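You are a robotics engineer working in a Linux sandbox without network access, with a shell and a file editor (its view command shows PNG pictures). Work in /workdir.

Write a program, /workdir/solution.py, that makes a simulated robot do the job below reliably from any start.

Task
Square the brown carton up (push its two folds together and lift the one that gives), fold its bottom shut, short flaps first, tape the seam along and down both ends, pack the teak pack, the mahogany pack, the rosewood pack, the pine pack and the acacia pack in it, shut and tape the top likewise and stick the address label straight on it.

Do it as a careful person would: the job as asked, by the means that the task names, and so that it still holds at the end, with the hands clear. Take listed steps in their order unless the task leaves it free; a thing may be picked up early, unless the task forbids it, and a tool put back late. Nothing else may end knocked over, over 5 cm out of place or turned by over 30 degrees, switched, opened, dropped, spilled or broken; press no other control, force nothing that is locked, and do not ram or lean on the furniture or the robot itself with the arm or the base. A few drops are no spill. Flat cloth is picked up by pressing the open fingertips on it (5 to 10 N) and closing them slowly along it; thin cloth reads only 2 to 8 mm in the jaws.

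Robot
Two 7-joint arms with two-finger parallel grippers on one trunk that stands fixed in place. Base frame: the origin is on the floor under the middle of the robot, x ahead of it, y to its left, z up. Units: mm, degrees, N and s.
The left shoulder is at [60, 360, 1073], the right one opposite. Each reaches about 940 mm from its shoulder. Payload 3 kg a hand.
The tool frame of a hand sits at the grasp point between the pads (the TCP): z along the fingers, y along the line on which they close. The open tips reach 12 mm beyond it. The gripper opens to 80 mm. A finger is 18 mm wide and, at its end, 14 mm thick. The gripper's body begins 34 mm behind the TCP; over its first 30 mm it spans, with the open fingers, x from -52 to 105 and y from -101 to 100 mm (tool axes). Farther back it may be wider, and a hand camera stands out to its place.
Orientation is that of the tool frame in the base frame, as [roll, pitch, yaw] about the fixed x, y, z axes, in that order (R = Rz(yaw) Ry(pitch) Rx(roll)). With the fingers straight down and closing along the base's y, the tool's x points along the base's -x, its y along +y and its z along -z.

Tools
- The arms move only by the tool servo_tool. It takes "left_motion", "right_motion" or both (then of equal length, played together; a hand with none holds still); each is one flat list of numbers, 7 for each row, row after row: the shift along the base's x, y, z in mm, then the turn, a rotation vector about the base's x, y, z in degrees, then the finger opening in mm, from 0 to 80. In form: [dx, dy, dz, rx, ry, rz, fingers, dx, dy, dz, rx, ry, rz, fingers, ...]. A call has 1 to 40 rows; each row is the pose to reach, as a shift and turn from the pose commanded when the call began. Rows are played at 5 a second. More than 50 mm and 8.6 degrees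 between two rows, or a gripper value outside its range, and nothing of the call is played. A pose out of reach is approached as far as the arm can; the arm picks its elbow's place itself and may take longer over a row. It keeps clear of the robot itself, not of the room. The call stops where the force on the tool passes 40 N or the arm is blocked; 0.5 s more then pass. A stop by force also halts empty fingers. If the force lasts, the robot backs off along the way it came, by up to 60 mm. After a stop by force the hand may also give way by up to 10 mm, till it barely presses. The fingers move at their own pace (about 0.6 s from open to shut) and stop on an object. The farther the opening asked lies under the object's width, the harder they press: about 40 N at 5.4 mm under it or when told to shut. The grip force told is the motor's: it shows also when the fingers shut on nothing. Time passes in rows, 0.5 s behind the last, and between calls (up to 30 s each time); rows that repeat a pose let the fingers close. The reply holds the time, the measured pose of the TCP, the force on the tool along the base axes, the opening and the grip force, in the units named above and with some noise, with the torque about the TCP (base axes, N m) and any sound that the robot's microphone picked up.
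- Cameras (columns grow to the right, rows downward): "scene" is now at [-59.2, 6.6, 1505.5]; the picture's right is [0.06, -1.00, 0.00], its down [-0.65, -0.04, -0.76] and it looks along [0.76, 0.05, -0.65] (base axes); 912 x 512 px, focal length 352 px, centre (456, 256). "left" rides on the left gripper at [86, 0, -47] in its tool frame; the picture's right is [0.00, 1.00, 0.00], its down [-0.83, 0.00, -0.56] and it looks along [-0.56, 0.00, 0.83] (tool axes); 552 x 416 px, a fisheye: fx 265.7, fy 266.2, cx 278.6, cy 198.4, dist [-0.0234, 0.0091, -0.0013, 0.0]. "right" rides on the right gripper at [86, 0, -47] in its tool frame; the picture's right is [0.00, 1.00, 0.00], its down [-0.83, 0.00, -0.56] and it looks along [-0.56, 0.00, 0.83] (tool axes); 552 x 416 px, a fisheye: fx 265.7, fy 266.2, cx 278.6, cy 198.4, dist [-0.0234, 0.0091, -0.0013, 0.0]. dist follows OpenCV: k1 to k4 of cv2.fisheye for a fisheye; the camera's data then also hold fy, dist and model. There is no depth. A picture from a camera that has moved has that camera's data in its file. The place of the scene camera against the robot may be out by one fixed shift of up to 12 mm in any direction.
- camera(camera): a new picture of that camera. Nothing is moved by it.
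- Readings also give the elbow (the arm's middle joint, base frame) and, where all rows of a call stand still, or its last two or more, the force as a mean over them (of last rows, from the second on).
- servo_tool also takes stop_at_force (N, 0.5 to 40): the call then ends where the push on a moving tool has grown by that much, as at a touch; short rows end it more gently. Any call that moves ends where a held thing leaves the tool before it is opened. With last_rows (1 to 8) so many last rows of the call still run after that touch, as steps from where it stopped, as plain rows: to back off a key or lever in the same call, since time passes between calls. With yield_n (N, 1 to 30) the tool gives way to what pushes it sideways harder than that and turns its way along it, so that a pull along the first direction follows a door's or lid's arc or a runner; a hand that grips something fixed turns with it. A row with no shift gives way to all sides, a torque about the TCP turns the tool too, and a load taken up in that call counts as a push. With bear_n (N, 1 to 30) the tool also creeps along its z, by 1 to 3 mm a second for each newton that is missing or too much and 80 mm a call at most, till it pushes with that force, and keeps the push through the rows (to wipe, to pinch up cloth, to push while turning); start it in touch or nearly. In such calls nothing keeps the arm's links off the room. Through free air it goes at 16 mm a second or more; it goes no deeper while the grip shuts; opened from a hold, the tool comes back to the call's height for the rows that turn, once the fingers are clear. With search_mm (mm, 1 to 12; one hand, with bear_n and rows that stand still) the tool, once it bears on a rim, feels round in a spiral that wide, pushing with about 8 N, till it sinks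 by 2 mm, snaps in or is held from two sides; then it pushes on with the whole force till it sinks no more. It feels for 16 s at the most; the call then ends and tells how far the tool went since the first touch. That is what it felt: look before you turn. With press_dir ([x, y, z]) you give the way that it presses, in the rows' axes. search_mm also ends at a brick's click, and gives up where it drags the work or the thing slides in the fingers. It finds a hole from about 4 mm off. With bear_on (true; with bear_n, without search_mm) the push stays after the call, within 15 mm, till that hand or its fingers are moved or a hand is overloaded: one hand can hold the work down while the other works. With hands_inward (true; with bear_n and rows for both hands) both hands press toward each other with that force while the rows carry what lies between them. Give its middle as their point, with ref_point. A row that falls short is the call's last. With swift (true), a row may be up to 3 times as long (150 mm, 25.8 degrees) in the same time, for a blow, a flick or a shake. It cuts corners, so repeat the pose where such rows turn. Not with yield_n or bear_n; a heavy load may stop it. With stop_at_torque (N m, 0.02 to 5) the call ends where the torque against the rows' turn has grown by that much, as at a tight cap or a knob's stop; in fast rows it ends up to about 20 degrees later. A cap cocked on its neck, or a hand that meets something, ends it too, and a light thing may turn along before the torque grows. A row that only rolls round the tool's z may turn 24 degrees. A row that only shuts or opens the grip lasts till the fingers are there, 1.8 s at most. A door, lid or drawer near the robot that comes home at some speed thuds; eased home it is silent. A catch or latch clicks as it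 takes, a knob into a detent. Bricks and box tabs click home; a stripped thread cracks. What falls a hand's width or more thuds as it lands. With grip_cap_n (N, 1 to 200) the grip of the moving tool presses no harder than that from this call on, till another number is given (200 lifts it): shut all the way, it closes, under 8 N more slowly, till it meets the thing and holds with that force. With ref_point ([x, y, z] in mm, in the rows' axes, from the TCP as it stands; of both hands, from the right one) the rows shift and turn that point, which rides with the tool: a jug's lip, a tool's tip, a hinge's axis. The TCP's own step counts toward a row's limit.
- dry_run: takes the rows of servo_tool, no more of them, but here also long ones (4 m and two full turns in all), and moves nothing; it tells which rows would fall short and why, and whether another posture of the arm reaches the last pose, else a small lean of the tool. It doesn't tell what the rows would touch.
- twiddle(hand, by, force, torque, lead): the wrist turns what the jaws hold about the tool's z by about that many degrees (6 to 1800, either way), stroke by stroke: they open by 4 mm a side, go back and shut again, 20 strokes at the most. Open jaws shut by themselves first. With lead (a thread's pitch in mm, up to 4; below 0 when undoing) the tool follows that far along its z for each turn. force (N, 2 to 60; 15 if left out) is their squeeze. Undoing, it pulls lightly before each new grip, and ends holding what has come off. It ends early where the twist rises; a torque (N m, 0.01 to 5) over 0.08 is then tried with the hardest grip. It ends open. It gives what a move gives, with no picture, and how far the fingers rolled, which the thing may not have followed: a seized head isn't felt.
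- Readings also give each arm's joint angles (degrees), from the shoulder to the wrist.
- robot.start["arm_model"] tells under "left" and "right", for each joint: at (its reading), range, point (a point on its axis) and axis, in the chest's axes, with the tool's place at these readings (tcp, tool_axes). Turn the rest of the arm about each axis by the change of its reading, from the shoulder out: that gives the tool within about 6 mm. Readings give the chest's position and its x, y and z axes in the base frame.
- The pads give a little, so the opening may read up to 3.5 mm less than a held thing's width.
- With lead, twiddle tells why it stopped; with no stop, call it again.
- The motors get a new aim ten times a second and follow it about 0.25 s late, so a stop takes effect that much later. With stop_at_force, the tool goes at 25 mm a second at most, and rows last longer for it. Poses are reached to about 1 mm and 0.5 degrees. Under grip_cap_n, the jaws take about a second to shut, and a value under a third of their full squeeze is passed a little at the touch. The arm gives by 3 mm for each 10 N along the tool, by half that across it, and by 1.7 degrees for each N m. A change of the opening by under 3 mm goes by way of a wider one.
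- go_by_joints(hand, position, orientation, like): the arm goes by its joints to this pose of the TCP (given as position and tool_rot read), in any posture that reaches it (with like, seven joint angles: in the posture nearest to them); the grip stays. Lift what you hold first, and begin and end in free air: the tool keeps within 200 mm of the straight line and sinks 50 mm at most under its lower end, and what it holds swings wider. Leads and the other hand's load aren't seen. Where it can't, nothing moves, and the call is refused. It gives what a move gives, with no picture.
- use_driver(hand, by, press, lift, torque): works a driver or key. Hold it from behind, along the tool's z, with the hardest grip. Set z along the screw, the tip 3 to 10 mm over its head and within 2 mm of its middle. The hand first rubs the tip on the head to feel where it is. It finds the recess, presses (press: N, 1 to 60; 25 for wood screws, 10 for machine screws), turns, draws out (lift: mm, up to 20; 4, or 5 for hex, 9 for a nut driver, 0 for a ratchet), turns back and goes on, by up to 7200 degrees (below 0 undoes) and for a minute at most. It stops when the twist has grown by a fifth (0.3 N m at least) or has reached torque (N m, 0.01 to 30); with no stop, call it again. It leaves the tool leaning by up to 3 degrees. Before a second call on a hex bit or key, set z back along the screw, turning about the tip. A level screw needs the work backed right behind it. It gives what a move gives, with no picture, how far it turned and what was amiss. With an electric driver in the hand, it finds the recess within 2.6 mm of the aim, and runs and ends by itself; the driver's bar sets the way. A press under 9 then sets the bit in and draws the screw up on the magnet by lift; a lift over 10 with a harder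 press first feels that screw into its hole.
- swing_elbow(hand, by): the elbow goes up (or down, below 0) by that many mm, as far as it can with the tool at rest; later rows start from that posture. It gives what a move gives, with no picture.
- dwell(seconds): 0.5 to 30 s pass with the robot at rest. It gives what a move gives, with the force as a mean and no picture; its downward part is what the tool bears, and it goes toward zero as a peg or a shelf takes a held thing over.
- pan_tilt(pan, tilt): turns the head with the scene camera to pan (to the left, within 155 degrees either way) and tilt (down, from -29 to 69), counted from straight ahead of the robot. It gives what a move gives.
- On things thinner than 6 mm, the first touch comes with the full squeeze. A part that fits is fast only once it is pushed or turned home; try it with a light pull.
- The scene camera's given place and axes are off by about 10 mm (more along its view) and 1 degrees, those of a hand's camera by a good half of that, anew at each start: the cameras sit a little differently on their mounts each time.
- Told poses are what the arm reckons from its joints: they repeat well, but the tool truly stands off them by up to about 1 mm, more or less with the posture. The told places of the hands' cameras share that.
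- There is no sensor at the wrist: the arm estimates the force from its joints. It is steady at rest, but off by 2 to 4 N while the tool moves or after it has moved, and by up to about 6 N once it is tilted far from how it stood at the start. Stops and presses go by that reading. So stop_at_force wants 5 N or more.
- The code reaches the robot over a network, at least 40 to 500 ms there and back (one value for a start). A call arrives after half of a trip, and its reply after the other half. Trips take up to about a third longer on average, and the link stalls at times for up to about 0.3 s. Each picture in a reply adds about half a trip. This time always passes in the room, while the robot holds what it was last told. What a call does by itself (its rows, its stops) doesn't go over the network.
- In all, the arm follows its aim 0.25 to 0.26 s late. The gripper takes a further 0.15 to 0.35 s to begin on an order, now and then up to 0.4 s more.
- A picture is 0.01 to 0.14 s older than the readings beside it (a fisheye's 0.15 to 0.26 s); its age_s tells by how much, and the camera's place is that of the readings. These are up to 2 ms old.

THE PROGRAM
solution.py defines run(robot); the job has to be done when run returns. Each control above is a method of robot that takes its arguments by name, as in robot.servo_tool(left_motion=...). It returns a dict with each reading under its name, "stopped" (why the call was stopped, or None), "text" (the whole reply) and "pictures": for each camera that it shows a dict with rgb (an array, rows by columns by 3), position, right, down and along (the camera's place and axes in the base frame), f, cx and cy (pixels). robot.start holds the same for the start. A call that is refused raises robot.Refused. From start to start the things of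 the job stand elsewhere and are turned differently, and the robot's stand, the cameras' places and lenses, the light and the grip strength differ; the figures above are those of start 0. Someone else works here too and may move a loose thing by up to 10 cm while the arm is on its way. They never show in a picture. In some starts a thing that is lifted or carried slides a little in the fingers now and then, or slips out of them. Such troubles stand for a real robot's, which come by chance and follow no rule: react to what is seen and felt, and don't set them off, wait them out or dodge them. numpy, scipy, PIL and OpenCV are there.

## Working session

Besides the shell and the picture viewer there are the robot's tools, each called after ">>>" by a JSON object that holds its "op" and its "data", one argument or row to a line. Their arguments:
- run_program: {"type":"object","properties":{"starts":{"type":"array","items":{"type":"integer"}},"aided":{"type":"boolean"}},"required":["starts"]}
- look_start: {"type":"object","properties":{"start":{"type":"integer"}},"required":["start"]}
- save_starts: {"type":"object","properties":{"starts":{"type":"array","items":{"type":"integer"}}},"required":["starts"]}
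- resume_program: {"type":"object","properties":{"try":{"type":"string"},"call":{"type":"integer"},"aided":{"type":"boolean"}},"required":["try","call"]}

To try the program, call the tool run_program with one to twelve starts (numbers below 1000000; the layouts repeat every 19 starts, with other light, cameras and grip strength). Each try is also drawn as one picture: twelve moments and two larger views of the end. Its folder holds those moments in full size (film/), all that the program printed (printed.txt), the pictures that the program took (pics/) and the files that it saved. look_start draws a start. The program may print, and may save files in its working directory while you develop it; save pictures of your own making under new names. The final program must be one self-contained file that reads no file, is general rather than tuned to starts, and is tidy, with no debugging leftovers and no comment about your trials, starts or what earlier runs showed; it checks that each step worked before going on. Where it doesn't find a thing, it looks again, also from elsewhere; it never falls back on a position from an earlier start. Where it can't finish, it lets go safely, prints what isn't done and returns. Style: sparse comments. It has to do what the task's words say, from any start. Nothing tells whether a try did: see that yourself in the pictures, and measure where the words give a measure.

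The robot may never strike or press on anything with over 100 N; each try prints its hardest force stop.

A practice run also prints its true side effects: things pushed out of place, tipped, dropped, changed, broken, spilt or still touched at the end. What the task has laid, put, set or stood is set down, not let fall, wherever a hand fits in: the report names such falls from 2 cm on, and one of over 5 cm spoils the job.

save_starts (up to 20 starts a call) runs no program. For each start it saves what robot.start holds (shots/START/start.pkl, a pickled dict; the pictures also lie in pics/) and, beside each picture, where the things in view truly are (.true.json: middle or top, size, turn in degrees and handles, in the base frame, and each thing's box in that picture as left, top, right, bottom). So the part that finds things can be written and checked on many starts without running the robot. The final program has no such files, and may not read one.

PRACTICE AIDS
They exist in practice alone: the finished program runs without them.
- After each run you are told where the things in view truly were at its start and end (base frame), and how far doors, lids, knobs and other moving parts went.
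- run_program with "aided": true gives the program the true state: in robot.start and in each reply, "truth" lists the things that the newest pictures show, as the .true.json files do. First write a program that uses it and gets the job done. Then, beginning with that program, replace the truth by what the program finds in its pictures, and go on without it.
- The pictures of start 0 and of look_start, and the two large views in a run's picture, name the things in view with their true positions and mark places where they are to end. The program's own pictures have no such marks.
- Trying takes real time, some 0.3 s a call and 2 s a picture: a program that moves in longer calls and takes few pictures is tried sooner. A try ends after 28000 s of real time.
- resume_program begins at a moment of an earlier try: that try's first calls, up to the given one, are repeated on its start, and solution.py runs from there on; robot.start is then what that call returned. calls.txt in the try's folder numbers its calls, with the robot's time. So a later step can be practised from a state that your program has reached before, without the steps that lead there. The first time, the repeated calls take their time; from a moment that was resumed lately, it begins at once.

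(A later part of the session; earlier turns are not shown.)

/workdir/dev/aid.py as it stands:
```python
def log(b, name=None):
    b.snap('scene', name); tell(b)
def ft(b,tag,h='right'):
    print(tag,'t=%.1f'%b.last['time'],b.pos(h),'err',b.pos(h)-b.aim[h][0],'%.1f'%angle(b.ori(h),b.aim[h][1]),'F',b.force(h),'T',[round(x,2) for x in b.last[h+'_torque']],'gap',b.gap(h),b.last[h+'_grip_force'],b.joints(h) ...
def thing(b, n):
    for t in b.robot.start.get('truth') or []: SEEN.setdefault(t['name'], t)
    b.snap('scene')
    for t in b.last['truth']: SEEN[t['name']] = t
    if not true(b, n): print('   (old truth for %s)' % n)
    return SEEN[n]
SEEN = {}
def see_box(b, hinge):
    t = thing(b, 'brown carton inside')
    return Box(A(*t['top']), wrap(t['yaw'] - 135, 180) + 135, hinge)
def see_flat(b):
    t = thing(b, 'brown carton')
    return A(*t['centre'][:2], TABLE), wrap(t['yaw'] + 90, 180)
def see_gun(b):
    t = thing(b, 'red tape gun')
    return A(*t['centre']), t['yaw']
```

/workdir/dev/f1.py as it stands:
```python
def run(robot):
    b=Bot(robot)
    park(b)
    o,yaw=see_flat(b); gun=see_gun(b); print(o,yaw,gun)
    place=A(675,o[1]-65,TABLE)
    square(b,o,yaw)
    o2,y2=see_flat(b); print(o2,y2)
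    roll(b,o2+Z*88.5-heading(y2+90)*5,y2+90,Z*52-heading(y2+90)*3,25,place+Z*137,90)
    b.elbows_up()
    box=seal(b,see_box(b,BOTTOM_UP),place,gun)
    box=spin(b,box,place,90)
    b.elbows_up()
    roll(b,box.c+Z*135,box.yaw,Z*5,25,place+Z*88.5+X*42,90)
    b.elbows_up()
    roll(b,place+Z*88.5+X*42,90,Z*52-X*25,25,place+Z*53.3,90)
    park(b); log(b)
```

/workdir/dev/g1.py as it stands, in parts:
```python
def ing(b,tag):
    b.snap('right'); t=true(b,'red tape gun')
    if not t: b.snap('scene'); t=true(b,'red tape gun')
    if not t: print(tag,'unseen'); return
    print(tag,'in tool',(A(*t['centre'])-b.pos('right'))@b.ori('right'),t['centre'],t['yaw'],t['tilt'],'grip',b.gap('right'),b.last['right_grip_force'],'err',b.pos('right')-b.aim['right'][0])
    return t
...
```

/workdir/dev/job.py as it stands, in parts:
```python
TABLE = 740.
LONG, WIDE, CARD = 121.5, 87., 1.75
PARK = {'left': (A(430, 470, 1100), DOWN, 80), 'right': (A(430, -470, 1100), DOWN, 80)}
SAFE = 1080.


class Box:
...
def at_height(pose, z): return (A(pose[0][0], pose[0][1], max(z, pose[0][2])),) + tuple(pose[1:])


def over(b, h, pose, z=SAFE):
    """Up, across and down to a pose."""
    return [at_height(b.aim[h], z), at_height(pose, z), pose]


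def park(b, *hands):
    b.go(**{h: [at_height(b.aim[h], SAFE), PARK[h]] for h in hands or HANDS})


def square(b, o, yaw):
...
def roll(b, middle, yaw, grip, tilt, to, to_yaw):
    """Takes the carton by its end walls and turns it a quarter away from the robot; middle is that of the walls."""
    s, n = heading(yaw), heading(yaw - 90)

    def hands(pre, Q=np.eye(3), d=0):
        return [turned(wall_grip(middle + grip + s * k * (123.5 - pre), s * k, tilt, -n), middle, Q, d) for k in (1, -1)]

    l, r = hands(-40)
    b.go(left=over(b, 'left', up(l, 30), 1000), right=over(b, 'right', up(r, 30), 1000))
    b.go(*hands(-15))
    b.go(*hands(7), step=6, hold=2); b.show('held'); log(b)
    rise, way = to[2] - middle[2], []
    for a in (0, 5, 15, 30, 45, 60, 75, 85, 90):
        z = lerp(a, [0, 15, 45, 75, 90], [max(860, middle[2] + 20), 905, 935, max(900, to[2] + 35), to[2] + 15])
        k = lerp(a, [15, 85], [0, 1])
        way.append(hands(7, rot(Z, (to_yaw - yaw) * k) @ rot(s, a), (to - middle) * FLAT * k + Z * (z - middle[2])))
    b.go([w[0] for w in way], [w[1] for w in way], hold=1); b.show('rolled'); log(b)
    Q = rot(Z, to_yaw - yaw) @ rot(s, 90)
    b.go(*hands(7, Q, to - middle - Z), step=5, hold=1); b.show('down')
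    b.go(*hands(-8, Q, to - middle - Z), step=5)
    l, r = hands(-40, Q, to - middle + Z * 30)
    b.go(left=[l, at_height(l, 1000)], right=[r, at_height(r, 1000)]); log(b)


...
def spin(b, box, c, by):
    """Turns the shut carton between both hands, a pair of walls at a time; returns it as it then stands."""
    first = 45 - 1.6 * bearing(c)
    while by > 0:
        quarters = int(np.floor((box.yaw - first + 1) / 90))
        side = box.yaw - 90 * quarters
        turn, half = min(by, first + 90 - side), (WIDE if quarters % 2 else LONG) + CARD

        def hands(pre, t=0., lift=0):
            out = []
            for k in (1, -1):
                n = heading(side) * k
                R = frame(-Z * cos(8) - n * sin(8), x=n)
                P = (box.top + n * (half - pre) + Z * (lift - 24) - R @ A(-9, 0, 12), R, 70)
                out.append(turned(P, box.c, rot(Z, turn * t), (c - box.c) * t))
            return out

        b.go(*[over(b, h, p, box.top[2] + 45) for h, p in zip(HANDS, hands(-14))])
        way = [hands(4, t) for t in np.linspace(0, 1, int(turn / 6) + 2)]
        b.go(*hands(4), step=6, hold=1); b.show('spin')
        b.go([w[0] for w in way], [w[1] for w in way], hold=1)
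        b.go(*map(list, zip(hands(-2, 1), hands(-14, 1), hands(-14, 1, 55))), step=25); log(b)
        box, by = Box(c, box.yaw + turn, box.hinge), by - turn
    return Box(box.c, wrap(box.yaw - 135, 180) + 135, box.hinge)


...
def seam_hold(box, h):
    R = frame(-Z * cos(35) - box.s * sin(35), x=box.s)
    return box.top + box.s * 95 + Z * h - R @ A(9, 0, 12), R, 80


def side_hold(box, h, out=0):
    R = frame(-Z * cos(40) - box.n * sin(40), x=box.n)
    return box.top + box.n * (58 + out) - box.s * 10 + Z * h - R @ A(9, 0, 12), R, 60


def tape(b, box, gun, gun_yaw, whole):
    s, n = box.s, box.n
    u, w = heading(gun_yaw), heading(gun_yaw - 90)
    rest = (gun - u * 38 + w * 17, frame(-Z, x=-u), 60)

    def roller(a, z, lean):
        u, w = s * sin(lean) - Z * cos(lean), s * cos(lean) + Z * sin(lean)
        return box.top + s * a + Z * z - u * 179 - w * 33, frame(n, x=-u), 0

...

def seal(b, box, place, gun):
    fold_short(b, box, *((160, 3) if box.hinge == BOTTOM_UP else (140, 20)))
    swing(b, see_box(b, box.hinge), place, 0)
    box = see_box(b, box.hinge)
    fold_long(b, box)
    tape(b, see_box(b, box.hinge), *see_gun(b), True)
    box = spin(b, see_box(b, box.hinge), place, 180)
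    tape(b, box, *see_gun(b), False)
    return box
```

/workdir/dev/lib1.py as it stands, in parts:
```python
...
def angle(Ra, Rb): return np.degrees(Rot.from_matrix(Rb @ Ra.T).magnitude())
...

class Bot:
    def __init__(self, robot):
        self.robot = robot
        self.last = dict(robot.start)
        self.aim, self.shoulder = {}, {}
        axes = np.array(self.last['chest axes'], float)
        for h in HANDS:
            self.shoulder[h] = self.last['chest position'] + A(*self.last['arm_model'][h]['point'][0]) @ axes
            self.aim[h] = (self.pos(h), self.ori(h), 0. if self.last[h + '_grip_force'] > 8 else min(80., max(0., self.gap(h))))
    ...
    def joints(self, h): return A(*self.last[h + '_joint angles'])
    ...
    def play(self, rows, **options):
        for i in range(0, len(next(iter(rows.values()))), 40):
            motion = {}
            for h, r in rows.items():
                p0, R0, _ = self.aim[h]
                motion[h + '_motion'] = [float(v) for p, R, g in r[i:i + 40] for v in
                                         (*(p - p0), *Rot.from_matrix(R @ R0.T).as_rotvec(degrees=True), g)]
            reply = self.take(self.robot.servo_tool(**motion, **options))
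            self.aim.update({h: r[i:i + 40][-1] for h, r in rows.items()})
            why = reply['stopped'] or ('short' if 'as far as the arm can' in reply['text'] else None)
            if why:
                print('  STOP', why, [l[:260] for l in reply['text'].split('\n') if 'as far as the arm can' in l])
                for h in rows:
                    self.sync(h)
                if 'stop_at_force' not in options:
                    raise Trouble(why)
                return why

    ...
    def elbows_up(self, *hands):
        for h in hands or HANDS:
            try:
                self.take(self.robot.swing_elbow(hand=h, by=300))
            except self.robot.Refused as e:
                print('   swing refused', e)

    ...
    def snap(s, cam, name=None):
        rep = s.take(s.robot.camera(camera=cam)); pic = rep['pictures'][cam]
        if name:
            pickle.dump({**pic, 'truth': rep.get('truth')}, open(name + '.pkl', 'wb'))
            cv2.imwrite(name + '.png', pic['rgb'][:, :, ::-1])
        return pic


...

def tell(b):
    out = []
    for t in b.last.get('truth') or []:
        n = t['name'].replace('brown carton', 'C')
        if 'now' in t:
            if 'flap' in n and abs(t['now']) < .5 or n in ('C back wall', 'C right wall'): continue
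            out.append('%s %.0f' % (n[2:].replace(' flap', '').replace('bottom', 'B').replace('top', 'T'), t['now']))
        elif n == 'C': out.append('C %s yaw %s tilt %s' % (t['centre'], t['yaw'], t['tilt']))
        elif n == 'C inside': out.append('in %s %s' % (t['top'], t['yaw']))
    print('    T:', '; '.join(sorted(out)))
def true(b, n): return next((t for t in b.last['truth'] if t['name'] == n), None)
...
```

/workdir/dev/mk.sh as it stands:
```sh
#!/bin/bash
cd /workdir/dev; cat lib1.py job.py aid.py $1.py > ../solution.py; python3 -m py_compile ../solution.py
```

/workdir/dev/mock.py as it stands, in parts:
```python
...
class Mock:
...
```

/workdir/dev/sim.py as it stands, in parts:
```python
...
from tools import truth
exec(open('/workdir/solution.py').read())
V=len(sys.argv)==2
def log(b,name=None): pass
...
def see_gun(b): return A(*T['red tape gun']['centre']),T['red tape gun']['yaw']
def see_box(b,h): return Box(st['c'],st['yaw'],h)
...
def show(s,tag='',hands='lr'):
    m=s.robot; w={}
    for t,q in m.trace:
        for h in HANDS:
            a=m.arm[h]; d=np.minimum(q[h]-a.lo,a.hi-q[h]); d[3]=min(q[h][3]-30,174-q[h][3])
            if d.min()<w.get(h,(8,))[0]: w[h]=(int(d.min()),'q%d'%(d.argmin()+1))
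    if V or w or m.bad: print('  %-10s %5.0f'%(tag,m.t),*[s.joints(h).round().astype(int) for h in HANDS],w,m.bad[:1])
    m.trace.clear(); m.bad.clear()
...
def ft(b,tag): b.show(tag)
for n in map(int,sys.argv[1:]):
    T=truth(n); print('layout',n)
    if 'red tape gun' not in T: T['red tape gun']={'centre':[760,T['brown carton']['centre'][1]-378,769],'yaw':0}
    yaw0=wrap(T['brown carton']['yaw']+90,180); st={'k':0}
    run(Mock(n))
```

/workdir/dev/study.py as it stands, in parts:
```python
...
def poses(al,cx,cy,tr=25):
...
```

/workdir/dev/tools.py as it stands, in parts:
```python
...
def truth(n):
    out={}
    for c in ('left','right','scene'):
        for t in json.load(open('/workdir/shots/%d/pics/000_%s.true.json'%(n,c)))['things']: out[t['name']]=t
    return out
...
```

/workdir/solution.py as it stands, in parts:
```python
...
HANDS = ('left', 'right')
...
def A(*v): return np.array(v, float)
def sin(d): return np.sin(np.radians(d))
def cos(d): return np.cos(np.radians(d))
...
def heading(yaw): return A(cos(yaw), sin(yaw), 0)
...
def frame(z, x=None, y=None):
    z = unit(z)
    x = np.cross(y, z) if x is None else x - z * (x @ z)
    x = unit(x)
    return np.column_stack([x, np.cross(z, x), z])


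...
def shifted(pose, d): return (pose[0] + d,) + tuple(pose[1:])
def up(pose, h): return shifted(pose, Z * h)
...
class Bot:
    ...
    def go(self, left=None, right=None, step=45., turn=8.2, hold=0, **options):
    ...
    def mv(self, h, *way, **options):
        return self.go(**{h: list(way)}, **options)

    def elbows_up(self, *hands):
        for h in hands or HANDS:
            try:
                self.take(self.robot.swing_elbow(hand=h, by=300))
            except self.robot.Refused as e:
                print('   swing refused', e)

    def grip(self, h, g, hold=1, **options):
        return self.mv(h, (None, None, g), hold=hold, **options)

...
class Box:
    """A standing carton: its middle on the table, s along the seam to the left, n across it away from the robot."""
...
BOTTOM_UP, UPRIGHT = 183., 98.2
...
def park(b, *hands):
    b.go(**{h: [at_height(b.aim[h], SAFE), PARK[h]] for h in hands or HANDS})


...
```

```bash
cd /workdir/dev
python3 - <<'EOF'
s=open('job.py').read()
i=s.index('def tape('); j=s.index('def seal(')
new='''def gun_grip(u, w, at, g=0):
    """The hand on the gun's handle, pitched so that the handle's end bears on the camera."""
    return at, frame(np.cross(u, w) * cos(PITCH) + u * sin(PITCH), x=-u), g


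def slide_gun(b, gun, yaw, by):
    u, w = heading(yaw), heading(yaw - 90)
    P = (gun - u * 45 + w * 17 + Z * 17, frame(-Z, x=-u), 50)
    b.mv('right', *over(b, 'right', up(P, 50), 1000))
    b.mv('right', P, step=12, hold=1)
    b.grip('right', 0, hold=2); b.show('slide', 'r')
    b.mv('right', shifted(P, by)[:2], step=8, hold=1)
    b.grip('right', 50)
    b.mv('right', up(b.aim['right'], 60))


def tape(b, box, gun, gun_yaw, whole):
    s, n = box.s, box.n
    u, w = heading(gun_yaw), heading(gun_yaw - 90)
    rest = gun_grip(u, w, gun - u * 38 + w * 17, 50)

    def roller(a, z, lean):
        u, w = s * sin(lean) - Z * cos(lean), s * cos(lean) + Z * sin(lean)
        return gun_grip(u, w, box.top + s * a + Z * z - u * 179 - w * 33)

    hold = seam_hold if whole else side_hold
    b.go(left=over(b, 'left', hold(box, 65), box.top[2] + 130), right=over(b, 'right', up(rest, 70), box.top[2] + 130))
    b.elbows_up()
    b.go(left=hold(box, -7), right=rest, step=10, hold=1)
    b.grip('right', 0, hold=3); b.show('gun'); log(b)
    b.mv('right', up(rest, 30)[:2], step=10)
    end = LONG + CARD + 13
    begin = -85 if whole else 35
    beside = shifted(roller(-20, 60, -20), -n * 190)
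    high = [at_height(rest, 960)[:2], (A(650, beside[0][1] - 60, max(1060, beside[0][2])), rest[1]), beside]
    b.mv('right', *high, roller(begin, 60, -10), roller(begin, 22, -10), hold=1); ft(b, 'start'); log(b)
    b.mv('right', roller(begin, 9.5, -10), step=3, hold=3); ft(b, 'touch')
    if whole:
        b.mv('right', roller(15, 9.5, -10), step=8, hold=1); ft(b, 'half'); log(b); assert 'rip' in b.last['text']
        b.mv('left', seam_hold(box, 5), shifted(seam_hold(box, 40), s * 25), shifted(seam_hold(box, 60), s * 30 + n * 150), side_hold(box, 50, 45), side_hold(box, 8), step=30)
        b.mv('left', side_hold(box, -7), step=5, hold=1); b.show('side'); log(b)
    b.mv('right', roller(end - 18, 9.5, -10), step=8, hold=1); ft(b, 'edge')
    corner = [roller(end - 13 + 14.5 * sin(a), 14.5 * cos(a), -10 - 82 * a / 90) for a in (0, 22, 45, 68, 90)]
    b.mv('right', *corner, roller(end + 1, -8, -92), hold=1); ft(b, 'round')
    b.mv('right', roller(end - 4, -8, -92), step=2, hold=2); ft(b, 'wall')
    b.mv('right', roller(end - 4, -50, -92), step=4, hold=2); ft(b, 'down'); log(b)
    for lean in (-60, -50, -46, -42, -38):
        b.mv('right', roller(end - 13 + max(13, -27.9 * cos(lean + 159)) - 5, -50, lean), step=10, turn=5, hold=1); ft(b, 'cut %d' % lean)
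        if 'snap' in b.last['text']:
            break
    b.mv('right', roller(end + 30, -45, lean), roller(end + 30, 60, -30), step=25); ft(b, 'away')
    b.mv('right', shifted(roller(end - 30, 70, -25), -n * 120), *high[::-1], up(rest, 25)[:2])
    b.go(left=[side_hold(box, 40, 15), up(side_hold(box, 40, 15), 40)], right=up(rest, 1)[:2], step=8, hold=1); ft(b, 'rest')
    b.grip('right', 50)
    b.mv('right', at_height(b.aim['right'], box.top[2] + 60))
    b.elbows_up(); log(b, 'taped%d' % whole)


'''
s=s[:i]+new+s[j:]
s=s.replace("SAFE = 1080.\n","SAFE = 1080.\nPITCH = 19.\n")
s=s.replace("    tape(b, see_box(b, box.hinge), *see_gun(b), True)","""    slide_gun(b, *gun, heading(gun[1] + 90) * 40)
    gun = gun[0] + heading(gun[1] + 90) * 40, gun[1]
    tape(b, see_box(b, box.hinge), *gun, True)""").replace("tape(b, box, *see_gun(b), False)","tape(b, box, *gun, False)")
open('job.py','w').write(s)
s=open('sim.py').read()
s=s.replace("    T=truth(n); print('layout',n)\n","    T=truth(n); print('layout',n)\n    if 'brown carton' not in T: T['brown carton']={'centre':[722,{3:105,4:45,18:130}.get(n,100),742],'yaw':-90}\n")
s=s.replace("exec(open('/workdir/solution.py').read())","import re\nexec(re.sub(r'; assert .*','',open('/workdir/solution.py').read()))")
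open('sim.py','w').write(s)
EOF
./mk.sh f1; python3 sim.py 6 | cut -c1-150; python3 sim.py $(seq 0 18) 2>&1 | grep -v '^\[' | cut -c1-220 | tr '\n' ';'
```

```text
layout 6
[730.  15. 740.] 0.0 (array([ 744., -363.,  769.]), 5.0)
  squeeze       10 [ 16  53   3  86   4  39 -76] [ 15  48  -5  94 -12  40 -70] {} []
  open          16 [ 10  58  15  82  13  35 -83] [ 14  32  -5  98 -11  53 -73] {} []
  lifted        37 [  -7   62   36   84   30   33 -105] [  9  33  -2  97  32  52 -13] {} []
  over          46 [ -26   40   40   97   32   49 -105] [24 41 -5 88 20 48  7] {} []
[730. -55. 740.] 0.0
  held          75 [-28  62  51  99  96  41 -72] [-11  45  12 105 106  72 -63] {} []
  rolled        79 [-13  50  32  92  57  50  56] [-3 43  5 93 70 69 48] {} []
  down          80 [-13  51  32  91  57  50  55] [-3 45  5 92 70 69 47] {} []
  short         98 [22 35  0 92  0 52 22] [ 14  30   0 101   0  49  14] {} []
  pinch        109 [ 24  26  16  96  -8  60 -47] [ -1 -31 -14 144  -8  66 -10] {} []
  long ready   119 [ -1  25  24 103  26  46 -87] [  22   19  -13  107   42   56 -104] {} []
  long 45      122 [  5  30  24  98  23  43 -81] [  26   23  -10  105   43   52 -100] {} []
  long 90      126 [  8  35  23  97  22  39 -81] [  27   27   -9  104   46   48 -102] {} []
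  slide        136 [  5  26  24  95  22  50 -77] [ 22  44 -25 104  29  38 -25] {} []
  gun          152 [ 48  22 -10 116 -54  22  87] [  4  41  -1 116  14   4 -16] {} []
  start        160 [ 48  22 -10 116 -54  22  87] [18 32 -9 82 82 72 61] {} []
  touch        162 [ 48  22 -10 116 -54  22  87] [18 32 -9 82 82 72 59] {} []
  half         166 [ 48  22 -10 116 -54  22  87] [ 22  15  -8 107  84  67  52] {} []
  side         173 [  12   34   14   98   46   42 -101] [ 22  15  -8 107  84  67  52] {} []
  edge         176 [  12   34   14   98   46   42 -101] [ 24  -1  -6 128  86  62  48] {} []
  round        180 [  12   34   14   98   46   42 -101] [ 26   0   2 167 137  82 -83] {'right': (6, 'q4')} []
  wall         182 [  12   34   14   98   46   42 -101] [ 26   1   2 167 136  81 -83] {'right': (6, 'q4')} []
  down         185 [  12   34   14   98   46   42 -101] [ 26  12   1 164 135  87 -89] {'right': (7, 'q4')} []
  cut -60      188 [  12   34   14   98   46   42 -101] [ 26 -10   2 160 127  61 -37] {} []
  cut -50      190 [  12   34   14   98   46   42 -101] [ 26 -11   1 156 119  57 -20] {} []
  cut -46      191 [  12   34   14   98   46   42 -101] [ 26 -11   1 154 116  56 -14] {} []
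  cut -42      192 [  12   34   14   98   46   42 -101] [ 26 -11   0 152 113  55  -7] {} []
  cut -38      194 [  12   34   14   98   46   42 -101] [ 25 -10   0 150 110  55  -1] {} []
  away         196 [  12   34   14   98   46   42 -101] [ 26 -24   0 147  95  51  30] {} []
  rest         206 [ 11  26  12  97  43  50 -95] [  7  41  -3 116  22   5 -22] {} []
  spin         217 [ 28  33  -2  96  11  48 -72] [ 14  27   4 106   8  45 -78] {} []
  spin         227 [  22   51    0   64    8   68 -109] [ 20  14   1 127   7  32 -37] {} []
  spin         238 [  27   48   -3   68   11   66 -108] [ 20  18   3 121   5  34 -34] {} []
  gun          253 [  23   33    0   97   54   46 -104] [  2  41   0 116  10   4 -12] {} []
  start        261 [  23   33    0   97   54   46 -104] [ 17  11  -2 111  83  65  52] {} []
  touch        264 [  23   33    0   97   54   46 -104] [ 17  12  -2 112  84  65  51] {} []
  edge         267 [  23   33    0   97   54   46 -104] [ 18  -1  -1 128  87  62  47] {} []
  round        270 [  23   33    0   97   54   46 -104] [ 21   0   8 167 137  82 -83] {'right': (6, 'q4')} []
  wall         272 [  23   33    0   97   54   46 -104] [ 20   1   7 167 136  81 -83] {'right': (6, 'q4')} []
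  down         275 [  23   33    0   97   54   46 -104] [ 20  12   6 164 135  86 -89] {'right': (7, 'q4')} []
  cut -60      279 [  23   33    0   97   54   46 -104] [ 21 -10   8 160 127  62 -36] {} []
  cut -50      280 [  23   33    0   97   54   46 -104] [ 20 -11   7 156 120  58 -20] {} []
  cut -46      282 [  23   33    0   97   54   46 -104] [ 20 -11   6 154 116  57 -13] {} []
  cut -42      283 [  23   33    0   97   54   46 -104] [ 20 -11   6 152 113  56  -7] {} []
  cut -38      284 [  23   33    0   97   54   46 -104] [ 20 -10   5 150 110  56   0] {} []
  away         286 [  23   33    0   97   54   46 -104] [ 20 -25   5 147  96  53  30] {} []
  rest         297 [ 23  25  -2  97  50  53 -98] [  4  41  -1 116  15   4 -17] {} []
  spin         307 [ 36  34 -12  96  18  49 -76] [ 11  27   7 106   6  45 -77] {} []
  spin         317 [  28   51   -9   64   16   69 -112] [ 16  14   5 127   6  32 -36] {} []
  held         332 [  3  40   9 113 120  70 -70] [-17  40  19 116 106  70 -70] {} []
  rolled       336 [ 8 50  5 89 77 62 47] [-7 48 11 92 68 65 45] {} []
  down         338 [ 7 52  5 88 78 62 46] [-7 50 11 91 68 65 44] {} []
  held         350 [  3  42  10 110 119  69 -69] [-13  41  15 113 107  71 -68] {} []
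  rolled       354 [ 7 52  5 87 77 62 47] [-5 50  9 90 69 66 45] {} []
  down         356 [ 7 54  6 86 77 62 46] [-5 52  9 89 69 66 44] {} []
layout 0;layout 1;  round        181 [  31   29  -30  106   63   64 -123] [ 42  15  13 143 161  68 -88] {'right': (2, 'q5')} [];  wall         183 [  31   29  -30  106   63   64 -123] [ 42  16  12 142 161  68 -88] {'right': (2, 'q5')} [];  down         186 [  31   29  -30  106   63   64 -123] [ 42  23  11 141 160  73 -91] {'right': (3, 'q5')} [];  cut -60      189 [  31   29  -30  106   63   64 -123] [ 37   9  14 135 150  47 -46] {'right': (3, 'q5')} [];  round        272 [  11   26   -6  107   54   57 -119] [ 32  16  22 142 161  68 -90] {'right': (3, 'q5')} [];  wall         273 [  11   26   -6  107   54   57 -119] [ 32  17  22 142 160  67 -90] {'right': (3, 'q5')} [];  down         277 [  11   26   -6  107   54   57 -119] [ 32  24  20 140 159  72 -93] {'right': (4, 'q5')} [];  cut -60      280 [  11   26   -6  107   54   57 -119] [ 27  10  25 134 150  46 -47] {'right': (5, 'q5')} [];layout 2;layout 3;layout 4;layout 5;layout 6;  round        180 [  12   34   14   98   46   42 -101] [ 26   0   2 167 137  82 -83] {'right': (6, 'q4')} [];  wall         182 [  12   34   14   98   46   42 -101] [ 26   1   2 167 136  81 -83] {'right': (6, 'q4')} [];  down         185 [  12   34   14   98   46   42 -101] [ 26  12   1 164 135  87 -89] {'right': (7, 'q4')} [];  round        270 [  23   33    0   97   54   46 -104] [ 21   0   8 167 137  82 -83] {'right': (6, 'q4')} [];  wall         272 [  23   33    0   97   54   46 -104] [ 20   1   7 167 136  81 -83] {'right': (6, 'q4')} [];  down         275 [  23   33    0   97   54   46 -104] [ 20  12   6 164 135  86 -89] {'right': (7, 'q4')} [];layout 7;  round        181 [  30   29  -26  106   62   63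 -122] [ 39  14  14 145 160  69 -88] {'right': (3, 'q5')} [];  wall         183 [  30   29  -26  106   62   63 -122] [ 39  15  13 144 160  69 -88] {'right': (3, 'q5')} [];  down         186 [  30   29  -26  106   62   63 -122] [ 39  22  13 143 159  74 -91] {'right': (4, 'q5')} [];  cut -60      190 [  30   29  -26  106   62   63 -122] [ 35   8  15 137 149  48 -45] {'right': (5, 'q5')} [];  round        272 [  13   26   -7  107   54   57 -118] [ 25  16  27 144 159  68 -91] {'right': (4, 'q5')} [];  wall         274 [  13   26   -7  107   54   57 -118] [ 25  16  27 144 158  68 -91] {'right': (5, 'q5')} [];  down         277 [  13   26   -7  107   54   57 -118] [ 25  24  25 142 157  72 -95] {'right': (5, 'q5')} [];  cut -60      280 [  13   26   -7  107   54   57 -118] [ 20   9  30 136 149  46 -47] {'right': (7, 'q5')} [];layout 8;layout 9;  rolled        79 [-39  86  76  80 158 -31 -80] [ 9 44 -2 92 78 68 49] {'left': (2, 'q6')} [(76.4, 'left', array([709., 142., 958.]), 4, 1, array([ -42.,   85.,   83.,   80.,  158.,  -31., -109.]))];  down          80 [-38  87  75  79 158 -31 -81] [ 9 45 -2 91 78 68 48] {'left': (2, 'q6')} [(78.7, 'left', array([727., 141., 885.]), 54, 18, array([-38.,  86.,  76.,  80., 158., -31., -80.]))];  short         98 [   7   41   17   89  158  -31 -145] [25 33 -7 96  5 51 16] {'left': (2, 'q6')} [(80.4, 'left', array([727., 146., 873.]), 55, 18, array([-39.,  87.,  75.,  80., 158., -31., -81.]))];  pinch        109 [  16   28   28  102  149  -31 -205] [  9 -33 -23 144 -13  67  -5] {'left': (2, 'q6')} [(100.8, 'left', array([701., 162., 905.]), 66, 22, array([   7.,   41.,   17.,   89.,  158.,  -31., -145.]))];  long ready   120 [  50   26  -41  104   55   62 -107] [  36   23  -22  104   47   56 -101] {'left': (0, 'q6')} [(108.7, 'left', array([588.,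  13., 994.]), 76, 26, array([  16.,   28.,   28.,  102.,  149.,  -31., -205.];layout 10;layout 11;  round        180 [  6  47  34  87  21  34 -79] [ 20  -3 -18 173 110  86 -82] {'right': (0, 'q4')} [];  wall         181 [  6  47  34  87  21  34 -79] [ 20  -3 -18 172 110  86 -82] {'right': (1, 'q4')} [];  down         185 [  6  47  34  87  21  34 -79] [ 20  10 -18 168 111  93 -89] {'right': (2, 'q4')} [];  cut -60      188 [  6  47  34  87  21  34 -79] [ 21 -17 -15 167 104  67 -34] {'right': (4, 'q4')} [];  round        270 [ 31  42   2  84  51  43 -93] [ 14  -3 -13 173 110  86 -82] {'right': (0, 'q4')} [];  wall         271 [ 31  42   2  84  51  43 -93] [ 14  -3 -13 172 110  86 -82] {'right': (1, 'q4')} [];  down         275 [ 31  42   2  84  51  43 -93] [ 14  10 -13 168 111  92 -89] {'right': (2, 'q4')} [];  cut -60      278 [ 31  42   2  84  51  43 -93] [ 16 -16 -10 167 105  68 -33] {'right': (4, 'q4')} [];layout 12;layout 13;  round        181 [  31   29  -30  106   64   65 -123] [ 42  16  13 142 162  68 -88] {'right': (2, 'q5')} [];  wall         183 [  31   29  -30  106   64   65 -123] [ 42  16  12 141 161  68 -88] {'right': (2, 'q5')} [];  down         186 [  31   29  -30  106   64   65 -123] [ 42  23  12 140 160  73 -91] {'right': (2, 'q5')} [];  cut -60      189 [  31   29  -30  106   64   65 -123] [ 37  10  15 134 150  46 -46] {'right': (3, 'q5')} [];  round        271 [  11   26   -7  107   54   57 -119] [ 28  17  26 142 160  67 -92] {'right': (3, 'q5')} [];  wall         273 [  11   26   -7  107   54   57 -119] [ 28  18  26 141 160  67 -91] {'right': (3, 'q5')} [];  down         276 [  11   26   -7  107   54   57 -119] [ 28  25  24 140 158  71 -95] {'right': (4, 'q5')} [];  cut -60      279 [  11   26   -7  107   54   57 -119] [ 22  11  30 134 150  45 -48] {'right':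 (5, 'q5')} [];layout 14;  round        180 [ 11  35  17  96  43  40 -98] [ 22  -1   2 169 133  83 -83] {'right': (4, 'q4')} [];  wall         182 [ 11  35  17  96  43  40 -98] [ 22   0   2 168 132  82 -83] {'right': (5, 'q4')} [];  down         185 [ 11  35  17  96  43  40 -98] [ 21  11   1 165 131  88 -89] {'right': (6, 'q4')} [];  round        270 [  24   34    1   95   54   45 -102] [ 15  -1   9 169 133  83 -83] {'right': (4, 'q4')} [];  wall         272 [  24   34    1   95   54   45 -102] [ 15   0   9 168 132  82 -83] {'right': (5, 'q4')} [];  down         275 [  24   34    1   95   54   45 -102] [ 14  11   8 165 130  87 -90] {'right': (6, 'q4')} [];layout 15;  held          75 [-72  99  78 126  45   5 -59] [  8  44   6 105 115  71 -64] {'left': (0, 'q2')} [];  rolled        79 [-37  54  45  96  38  54  59] [14 46  1 88 80 62 52] {'left': (2, 'q2')} [];  round        180 [  25   28  -16  105   60   57 -117] [ 36  11  13 151 157  72 -87] {'right': (6, 'q5')} [];  wall         182 [  25   28  -16  105   60   57 -117] [ 36  11  13 150 156  72 -86] {'right': (7, 'q5')} [];  down         185 [  25   28  -16  105   60   57 -117] [ 36  19  12 148 155  77 -90] {'right': (7, 'q5')} [];  round        271 [  16   27   -6  105   55   54 -116] [ 22  12  27 150 156  71 -89] {'right': (7, 'q5')} [];layout 16;  round        180 [  13   32   11   99   48   44 -103] [ 25   1   7 166 140  81 -84] {'right': (7, 'q4')} [];  round        271 [  22   32    0   98   54   47 -106] [ 14   1  18 166 140  80 -84] {'right': (7, 'q4')} [];layout 17;  round        180 [  13   34   13   98   47   42 -101] [ 27   0   2 167 137  81 -83] {'right': (6, 'q4')} [];  wall         182 [  13   34   13   98   47   42 -101] [ 26   1   1 167 136  81 -83] {'right': (6, 'q4')} [];  down         185 [  13   34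   13   98   47   42 -101] [ 26  11   1 164 135  87 -89] {'right': (7, 'q4')} [];  round        270 [  23   33    1   97   54   46 -104] [ 21   0   7 167 137  81 -83] {'right': (6, 'q4')} [];  wall         272 [  23   33    1   97   54   46 -104] [ 21   1   7 167 136  81 -83] {'right': (6, 'q4')} [];  down         275 [  23   33    1   97   54   46 -104] [ 20  11   6 164 135  86 -89] {'right': (7, 'q4')} [];layout 18;
```

```bash
cd /workdir/dev; cat > scan.py <<'EOF'
import sys; sys.path.insert(0,'/workdir/dev')
from mock import Mock
import re
exec(re.sub(r'; assert .*','',open('/workdir/solution.py').read()))
def log(b,name=None): pass
def ft(b,tag): pass
Bot.show=lambda *a: None
def margins(m):
    w={}
    for t,q in m.trace:
        for h in HANDS:
            a=m.arm[h]; d=np.minimum(q[h]-a.lo,a.hi-q[h]); d[3]=min(q[h][3]-30,174-q[h][3])
            if d.min()<w.get(h,(99,))[0]: w[h]=(int(d.min()),'q%d'%(d.argmin()+1))
    return ' '.join('%s%3d%s'%(h[0],*w[h]) for h in w)+('!' if m.bad else ' ')
EOF
python3 - <<'EOF'
exec(open('/workdir/dev/scan.py').read())
for x in (675,700):
  for yaw in (180,190,200,210):
    out=[]
    for y in (-160,-50,50,150):
        m=Mock(6); b=Bot(m); park(b); b.elbows_up()
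        tape(b,Box(A(x,y,0),yaw,BOTTOM_UP),A(760,y-313,769),0,True)
        tape(b,Box(A(x,y,0),yaw,UPRIGHT),A(760,y-313,769),0,True)
        out.append(margins(m))
    print(x,yaw,' | '.join(out))
EOF
```

```text
675 180 l 24q7 r  0q4  | l 18q7 r  6q4  | l  9q7 r 12q5  | l  0q7 r  3q5 
675 190 l 16q7 r  6q4  | l 12q7 r  7q4  | l  9q7 r 14q4  | l  0q7 r -8q4!
675 200 l 10q7 r 18q4  | l  7q7 r 14q4  | l  5q7 r  2q4! | l  4q7 r-19q4!
675 210 l  4q7 r-23q4! | l  2q7 r-17q4! | l  1q7 r-23q4! | l  1q7 r-23q4!
700 180 l 26q4 r  4q4  | l 23q7 r  9q4  | l 15q7 r 15q5  | l  0q6 r  3q4!
700 190 l 20q7 r 11q4  | l 16q7 r 11q4  | l 12q7 r 10q4  | l  6q7 r -1q4!
700 200 l 13q7 r 10q4  | l 10q7 r -2q4! | l  8q7 r-17q4! | l  7q7 r-19q4!
700 210 l  7q7 r -2q4! | l  4q7 r-23q4! | l  3q7 r-22q4! | l  3q7 r-23q4!
```

```bash
cd /workdir/dev; python3 - <<'EOF'
s=open('job.py').read()
s=s.replace("""    l, r = hands(-40)
    b.go(left=over(b, 'left', up(l, 30), 1000), right=over(b, 'right', up(r, 30), 1000))
""","""    l, r = hands(-40)
    b.go(left=over(b, 'left', up(l, 60), 1000), right=over(b, 'right', up(r, 60), 1000))
    b.elbows_up()
""")
open('job.py','w').write(s)
EOF
./mk.sh f1; python3 - <<'EOF'
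exec(open('/workdir/dev/scan.py').read())
for ox,oy,yaw in ((670,78,15),(667,157,7),(670,198,21),(659,211,15),(719,-96,-20),(724,95,-11),(730,215,0),(670,-50,20)):
    m=Mock(6); b=Bot(m); park(b); o=A(ox,oy,740)
    square(b,o,yaw); a=margins(m); m.trace.clear(); q=b.joints('left').round()
    o2=o-heading(yaw+90)*(70+50*0)
    roll(b,o2+Z*88.5-heading(yaw+90)*5,yaw+90,Z*52-heading(yaw+90)*3,25,A(675,oy-65,740+137),90)
    print(ox,oy,yaw,a,'|',margins(m),q)
    if yaw==15 and oy==78:
        for t,q in m.trace[::3]: print('   ',q['left'].round(), m.arm['left'].fk(q['left'])[0].round())
EOF
```

```text
670 78 15 l 26q4 r 30q4  | l 27q5 r 49q2  [ -58.   29.   66.  128.   41.   29. -108.]
    [ -60.   26.   69.  128.   42.   32. -107.] [631. 225. 977.]
    [ -65.   24.   75.  130.   54.   29. -100.] [ 633.  218. 1000.]
    [-66.  31.  80. 130.  71.  21. -97.] [ 637.  207. 1000.]
    [ -67.   43.   83.  129.   91.   15. -100.] [ 640.  197. 1000.]
    [ -67.   51.   82.  127.  110.   18. -103.] [ 644.  186. 1000.]
    [-67.  61.  81. 127. 118.  24. -98.] [ 648.  175. 1000.]
    [  2.  27.   5. 130. 134.  72. -75.] [651. 163. 911.]
    [  3.  33.   6. 126. 136.  72. -78.] [657. 141. 881.]
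    [  4.  33.   7. 125. 137.  71. -78.] [660. 130. 881.]
    [  4.  26.   8. 127. 136.  65. -69.] [664. 131. 927.]
    [  3.  22.   9. 123. 126.  54. -43.] [681. 136. 959.]
    [  2.  24.   8. 115. 105.  51.  -7.] [703. 141. 970.]
    [  2.  33.   6. 105.  86.  57.  23.] [719. 142. 935.]
    [ 2. 41.  4. 95. 75. 65. 44.] [728. 141. 900.]
    [ 3. 44.  4. 92. 73. 67. 48.] [727. 141. 885.]
    [ 3. 45.  4. 92. 74. 67. 48.] [727. 141. 873.]
    [ 2. 45.  3. 92. 73. 68. 47.] [727. 151. 873.]
    [-1. 38.  2. 94. 71. 72. 51.] [727. 188. 936.]
667 157 7 l 26q4 r 30q4  | l 45q4 r 48q5  [ -38.   22.   34.  118.   47.   53. -121.]
670 198 21 l 26q4 r 23q4  | l 33q5 r 23q4  [ -57.   16.   51.  130.   56.   43. -121.]
659 211 15 l 26q4 r 30q4  | l 38q4 r 37q4  [ -44.   16.   34.  125.   53.   52. -124.]
719 -96 -20 l 18q4 r 30q4  | l 24q4 r 36q4  [  -4.   61.   33.   56.   21.   73. -102.]
724 95 -11 l 26q4 r 30q4  | l 49q4 r 31q5  [ -21.   44.   26.   81.   31.   71. -114.]
730 215 0 l 26q4 r 21q4  | l 52q2 r 32q4  [ -29.   37.   21.   91.   37.   69. -119.]
670 -50 20 l 26q4 r 30q4  | l  0q6 r 42q2! [-48.  42.  72. 132.  12.   5. -74.]
```

```bash
cd /workdir/dev; python3 - <<'EOF'
s=open('job.py').read()
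s=s.replace("""def park(b, *hands):""","""def reach(b, z, **poses):
    \"\"\"Brings hands up to a height, across with the elbows up, and down to their poses.\"\"\"
    if any(b.aim[h][0][2] < z - 5 for h in poses):
        b.go(**{h: at_height(b.aim[h], z) for h in poses})
    b.elbows_up(*[h for h, p in poses.items() if angle(b.aim[h][1], p[1]) > 60])
    b.go(**{h: at_height(p, z) for h, p in poses.items()})
    b.elbows_up(*poses)
    if any(p[0][2] < z for p in poses.values()):
        b.go(**poses)


def park(b, *hands):""")
s=s.replace("""    b.go(left=over(b, 'left', up(l, 60), 1000), right=over(b, 'right', up(r, 60), 1000))
    b.elbows_up()
""","""    reach(b, 1000, left=up(l, 30), right=up(r, 30))
""")
s=s.replace("""    b.go(left=over(b, 'left', hold(box, 65), box.top[2] + 130), right=over(b, 'right', up(rest, 70), box.top[2] + 130))
    b.elbows_up()
""","""    reach(b, box.top[2] + 130, left=hold(box, 65), right=up(rest, 70))
""")
s=s.replace("""        b.go(*[over(b, h, p, box.top[2] + 45) for h, p in zip(HANDS, hands(-14))])
""","""        reach(b, box.top[2] + 45, **dict(zip(HANDS, hands(-14))))
""")
s=s.replace("-92","-90").replace("- 82 * a","- 80 * a")
open('job.py','w').write(s)
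s=open('lib1.py').read()
s=s.replace("for h in hands or HANDS:\n            try:","for h in hands:\n            try:")
open('lib1.py','w').write(s)
for f in ('f1.py','job.py'):
    s=open(f).read().replace("    b.elbows_up()\n","").replace("b.elbows_up(); ","")
    open(f,'w').write(s)
EOF
cat > f2.py <<'EOF'
def run(robot):
    b=Bot(robot); place=A(675,-50,TABLE); gun=(A(744,-363,769),5)
    slide_gun(b, *gun, heading(gun[1] + 90) * 40)
    gun = gun[0] + heading(gun[1] + 90) * 40, gun[1]
    box=see_box(b,BOTTOM_UP)
    tape(b, box, *gun, True)
    box = spin(b, see_box(b, box.hinge), place, 180)
    tape(b, box, *gun, False)
    box=spin(b,box,place,90)
    roll(b,box.c+Z*135,box.yaw,Z*5,25,place+Z*88.5+X*42,90)
    roll(b,place+Z*88.5+X*42,90,Z*52-X*25,25,place+Z*53.3,90)
    park(b); log(b)
EOF
./mk.sh f2; sed -i 's/^def tell(b):/def tell(b,brief=1):/' lib1.py; ./mk.sh f2
```

```text
(no output)
```

>>> {"op": "resume_program", "data": {
  "try": "039_start6",
  "call": 59,
  "aided": true
}}

```text
start 6: the program crashed; ended at 160 s after 18 calls; force stops 0; side effects: sample carton back bottom is still touched; sample carton front bottom is still touched; picture: runs/041_start6/film.png
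truly, at the start (base frame, mm): brown carton middle [730.0, 15.0, 742.0], turned -90.0 degrees; teak pack middle [581.0, 299.0, 754.0], turned 86.0 degrees; brown carton inside top [685.0, 15.0, 828.0], turned -90.0 degrees; mahogany pack middle [701.0, 301.0, 754.0], turned -25.0 degrees; rosewood pack middle [857.0, 191.0, 754.0], turned 138.0 degrees; pine pack middle [723.0, 445.0, 754.0], turned -167.0 degrees; acacia pack middle [824.0, 328.0, 754.0], turned 15.0 degrees; address label middle [725.0, -515.0, 815.0], turned -90.0 degrees; brown carton back bottom flap middle [636.0, -155.0, 752.0], turned to 0.0 degrees (shut 90.0, open 0.0); brown carton right bottom flap middle [640.0, -190.0, 745.0], turned to -0.0 degrees (shut 90.0, open 0.0); brown carton back wall middle [730.0, -155.0, 752.0], turned to 178.0 degrees (shut 90.0, open 0.0); brown carton front bottom flap middle [636.0, 15.0, 742.0], turned to 0.0 degrees (shut 90.0, open 0.0); brown carton left bottom flap middle [640.0, 50.0, 749.0], turned to 0.0 degrees (shut 90.0, open 0.0); brown carton back top flap middle [824.0, -155.0, 752.0], turned to 0.0 degrees (shut 90.0, open 0.0); brown carton left wall middle [730.0, 50.0, 749.0], turned to 2.0 degrees (shut 90.0, open 0.0); red tape gun middle [744.0, -363.0, 769.0], turned 5.0 degrees
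truly, at the end (base frame, mm): brown carton middle [676.0, 39.0, 878.0], turned -180.0 degrees; teak pack middle [581.0, 299.0, 754.0], turned 86.0 degrees; brown carton inside top [676.0, -48.0, 923.0], turned -180.0 degrees; mahogany pack middle [701.0, 301.0, 754.0], turned -25.0 degrees; rosewood pack middle [857.0, 191.0, 754.0], turned 138.0 degrees; pine pack middle [723.0, 445.0, 754.0], turned -167.0 degrees; acacia pack middle [824.0, 328.0, 754.0], turned 15.0 degrees; address label middle [725.0, -515.0, 815.0], turned -90.0 degrees; brown carton right bottom flap middle [596.0, -49.0, 923.0], turned to 90.3 degrees (shut 90.0, open 0.0); brown carton right wall middle [554.0, -49.0, 876.0], turned to 89.3 degrees (shut 90.0, open 0.0); brown carton back bottom flap middle [674.0, -92.0, 933.0], turned to 84.2 degrees (shut 90.0, open 0.0); brown carton front bottom flap middle [675.0, -4.0, 933.0], turned to 84.6 degrees (shut 90.0, open 0.0); red tape gun middle [732.0, -322.0, 769.0], turned 1.0 degrees; brown carton back wall middle [675.0, -135.0, 878.0], turned to 90.7 degrees (shut 90.0, open 0.0); brown carton right top flap middle [555.0, -49.0, 786.0], turned to -0.0 degrees (shut 90.0, open 0.0); brown carton left bottom flap middle [754.0, -47.0, 925.0], turned to 90.8 degrees (shut 90.0, open 0.0)
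truly, parts that move: brown carton back bottom flap turns from 90 (shut) to 0 (open) degrees: 0 at the start, 0 to 90.3 on the way, 84.2 at the end; brown carton right bottom flap turns from 90 (shut) to 0 (open) degrees: -0 at the start, -0 to 153.5 on the way, 90.3 at the end; brown carton back wall turns from 90 (shut) to 0 (open) degrees: 178 at the start, 45.5 to 178 on the way, 90.7 at the end; brown carton front bottom flap turns from 90 (shut) to 0 (open) degrees: 0 at the start, -0.3 to 90.3 on the way, 84.6 at the end; brown carton left bottom flap turns from 90 (shut) to 0 (open) degrees: 0 at the start, 0 to 154.5 on the way, 90.8 at the end; brown carton back top flap turns from 90 (shut) to 0 (open) degrees: 0 at the start, 0 to 0.8 on the way, 0.8 at the end; brown carton left wall turns from 90 (shut) to 0 (open) degrees: 2 at the start, 2 to 134.5 on the way, 89.5 at the end; brown carton left top flap turns from 90 (shut) to 0 (open) degrees: 0 at the start, 0 to 0 on the way, -0 at the end
slide t=139.4
    r [ 700.7 -384.6  786.6] err [ 0.  -0.7  0.6] 0.3 F [ 3.  -0.7  1.1] gap 22.0 21.4 [ 22  44 -25 104  28  38 -24] [559.  59.  -7.]
gun t=157.3
    l [581.7 -48.7 943.7] err [ 0.2 -1.7  7.4] 0.5 F [-1.6 -0.2 15.3] gap 78.0 0.1 [ 40  21  -1 116 -58  24  88] [495.  40.  64.]
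    r [ 703.5 -343.6  769.9] err [-0.6 -0.2  0.9] 0.4 F [ 1.3 -1.1  1.3] gap 22.0 21.1 [ 16  42 -11 113  42   8 -36] [512.  28.  -5.]
    T: C [675.0, 40.0, 876.0] yaw -180.0 tilt 90; back B 90; front B 90; in [676.0, -47.0, 921.0] -180.0; left B 91; right B 90
  STOP stopped in row 3 (right hand): the held thing left the tool; the commanded pose is now the measured one []
Traceback (most recent call last):
  File "solution.py", line 477, in run
    tape(b, box, *gun, True)
    ~~~~^^^^^^^^^^^^^^^^^^^^
  File "solution.py", line 418, in tape
    b.mv('right', *high, roller(begin, 60, -10), roller(begin, 22, -10), hold=1); ft(b, 'start'); log(b)
    ~~~~^^^^^^^^^^^^^^^^^^^^^^^^^^^^^^^^^^^^^^^^^^^^^^^^^^^^^^^^^^^^^^^^^^^^^^^^
  File "solution.py", line 133, in mv
    return self.go(**{h: list(way)}, **options)
           ~~~~~~~^^^^^^^^^^^^^^^^^^^^^^^^^^^^^
  File "solution.py", line 112, in go
    return self.play({h: r + r[-1:] * hold for h, r in rows.items()}, **options)
           ~~~~~~~~~^^^^^^^^^^^^^^^^^^^^^^^^^^^^^^^^^^^^^^^^^^^^^^^^^^^^^^^^^^^^
  File "solution.py", line 129, in play
    raise Trouble(why)
<run_path>.Trouble: stopped in row 3 (right hand): the held thing left the tool; the commanded pose is now the measured one
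```

View /workdir/runs/041_start6/film.png

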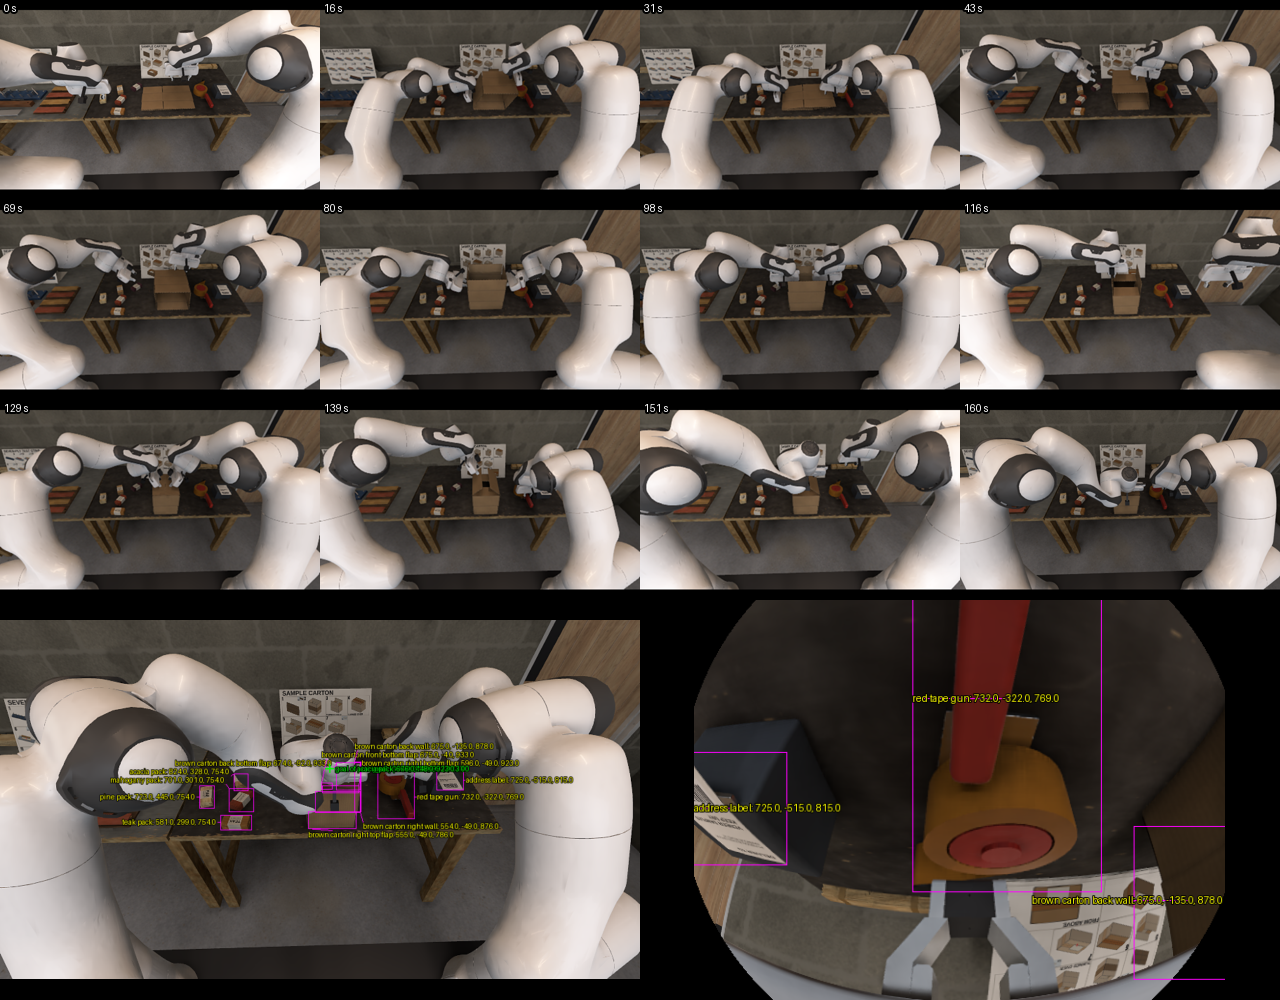

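```bash
cd /workdir/dev
python3 - <<'EOF'
s=open('lib1.py').read()
s=s.replace("""class Bot:""","""class Slip(Trouble):
    pass


class Bot:""")
s=s.replace("""                if 'stop_at_force' not in options:
""","""                if 'left the tool' in why:
                    raise Slip(why)
                if 'stop_at_force' not in options:
""")
open('lib1.py','w').write(s)
s=open('job.py').read()
a=s.index("    hold = seam_hold if whole"); z=s.index("    b.mv('right', roller(begin, 9.5")
s=s[:a]+'''    hold = seam_hold if whole else side_hold
    end = LONG + CARD + 13
    begin = -85 if whole else 35
    beside = shifted(roller(-20, 60, -20), -n * 190)
    high = [at_height(rest, 960)[:2], (A(650, beside[0][1] - 60, max(1060, beside[0][2])), rest[1]), beside]
    reach(b, box.top[2] + 130, left=hold(box, 65))
    b.go(left=hold(box, -7), step=10)
    for attempt in range(4):
        at, yaw = see_gun(b)
        u, w = heading(yaw), heading(yaw - 90)
        P = gun_grip(u, w, at - u * 38 + w * 17, 50)
        reach(b, 950, right=up(P, 70))
        b.go(right=P, step=12, hold=1)
        b.grip('right', 0, hold=3); b.show('gun')
        try:
            b.mv('right', up(P, 60)[:2], step=10)
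            b.mv('right', *high, roller(begin, 60, -10), roller(begin, 22, -10), hold=1); ft(b, 'start'); log(b)
            break
        except Slip:
            b.show('slipped', 'r')
            b.grip('right', 60)
            b.mv('right', at_height(b.aim['right'], 950))
'''+s[z:]
open('job.py','w').write(s)
s=open('aid.py').read()
s=s.replace("""    t = thing(b, 'red tape gun')
""","""    b.snap('right')
    t = true(b, 'red tape gun') or thing(b, 'red tape gun')
""")
open('aid.py','w').write(s)
EOF
./mk.sh f2
```

```text
(no output)
```

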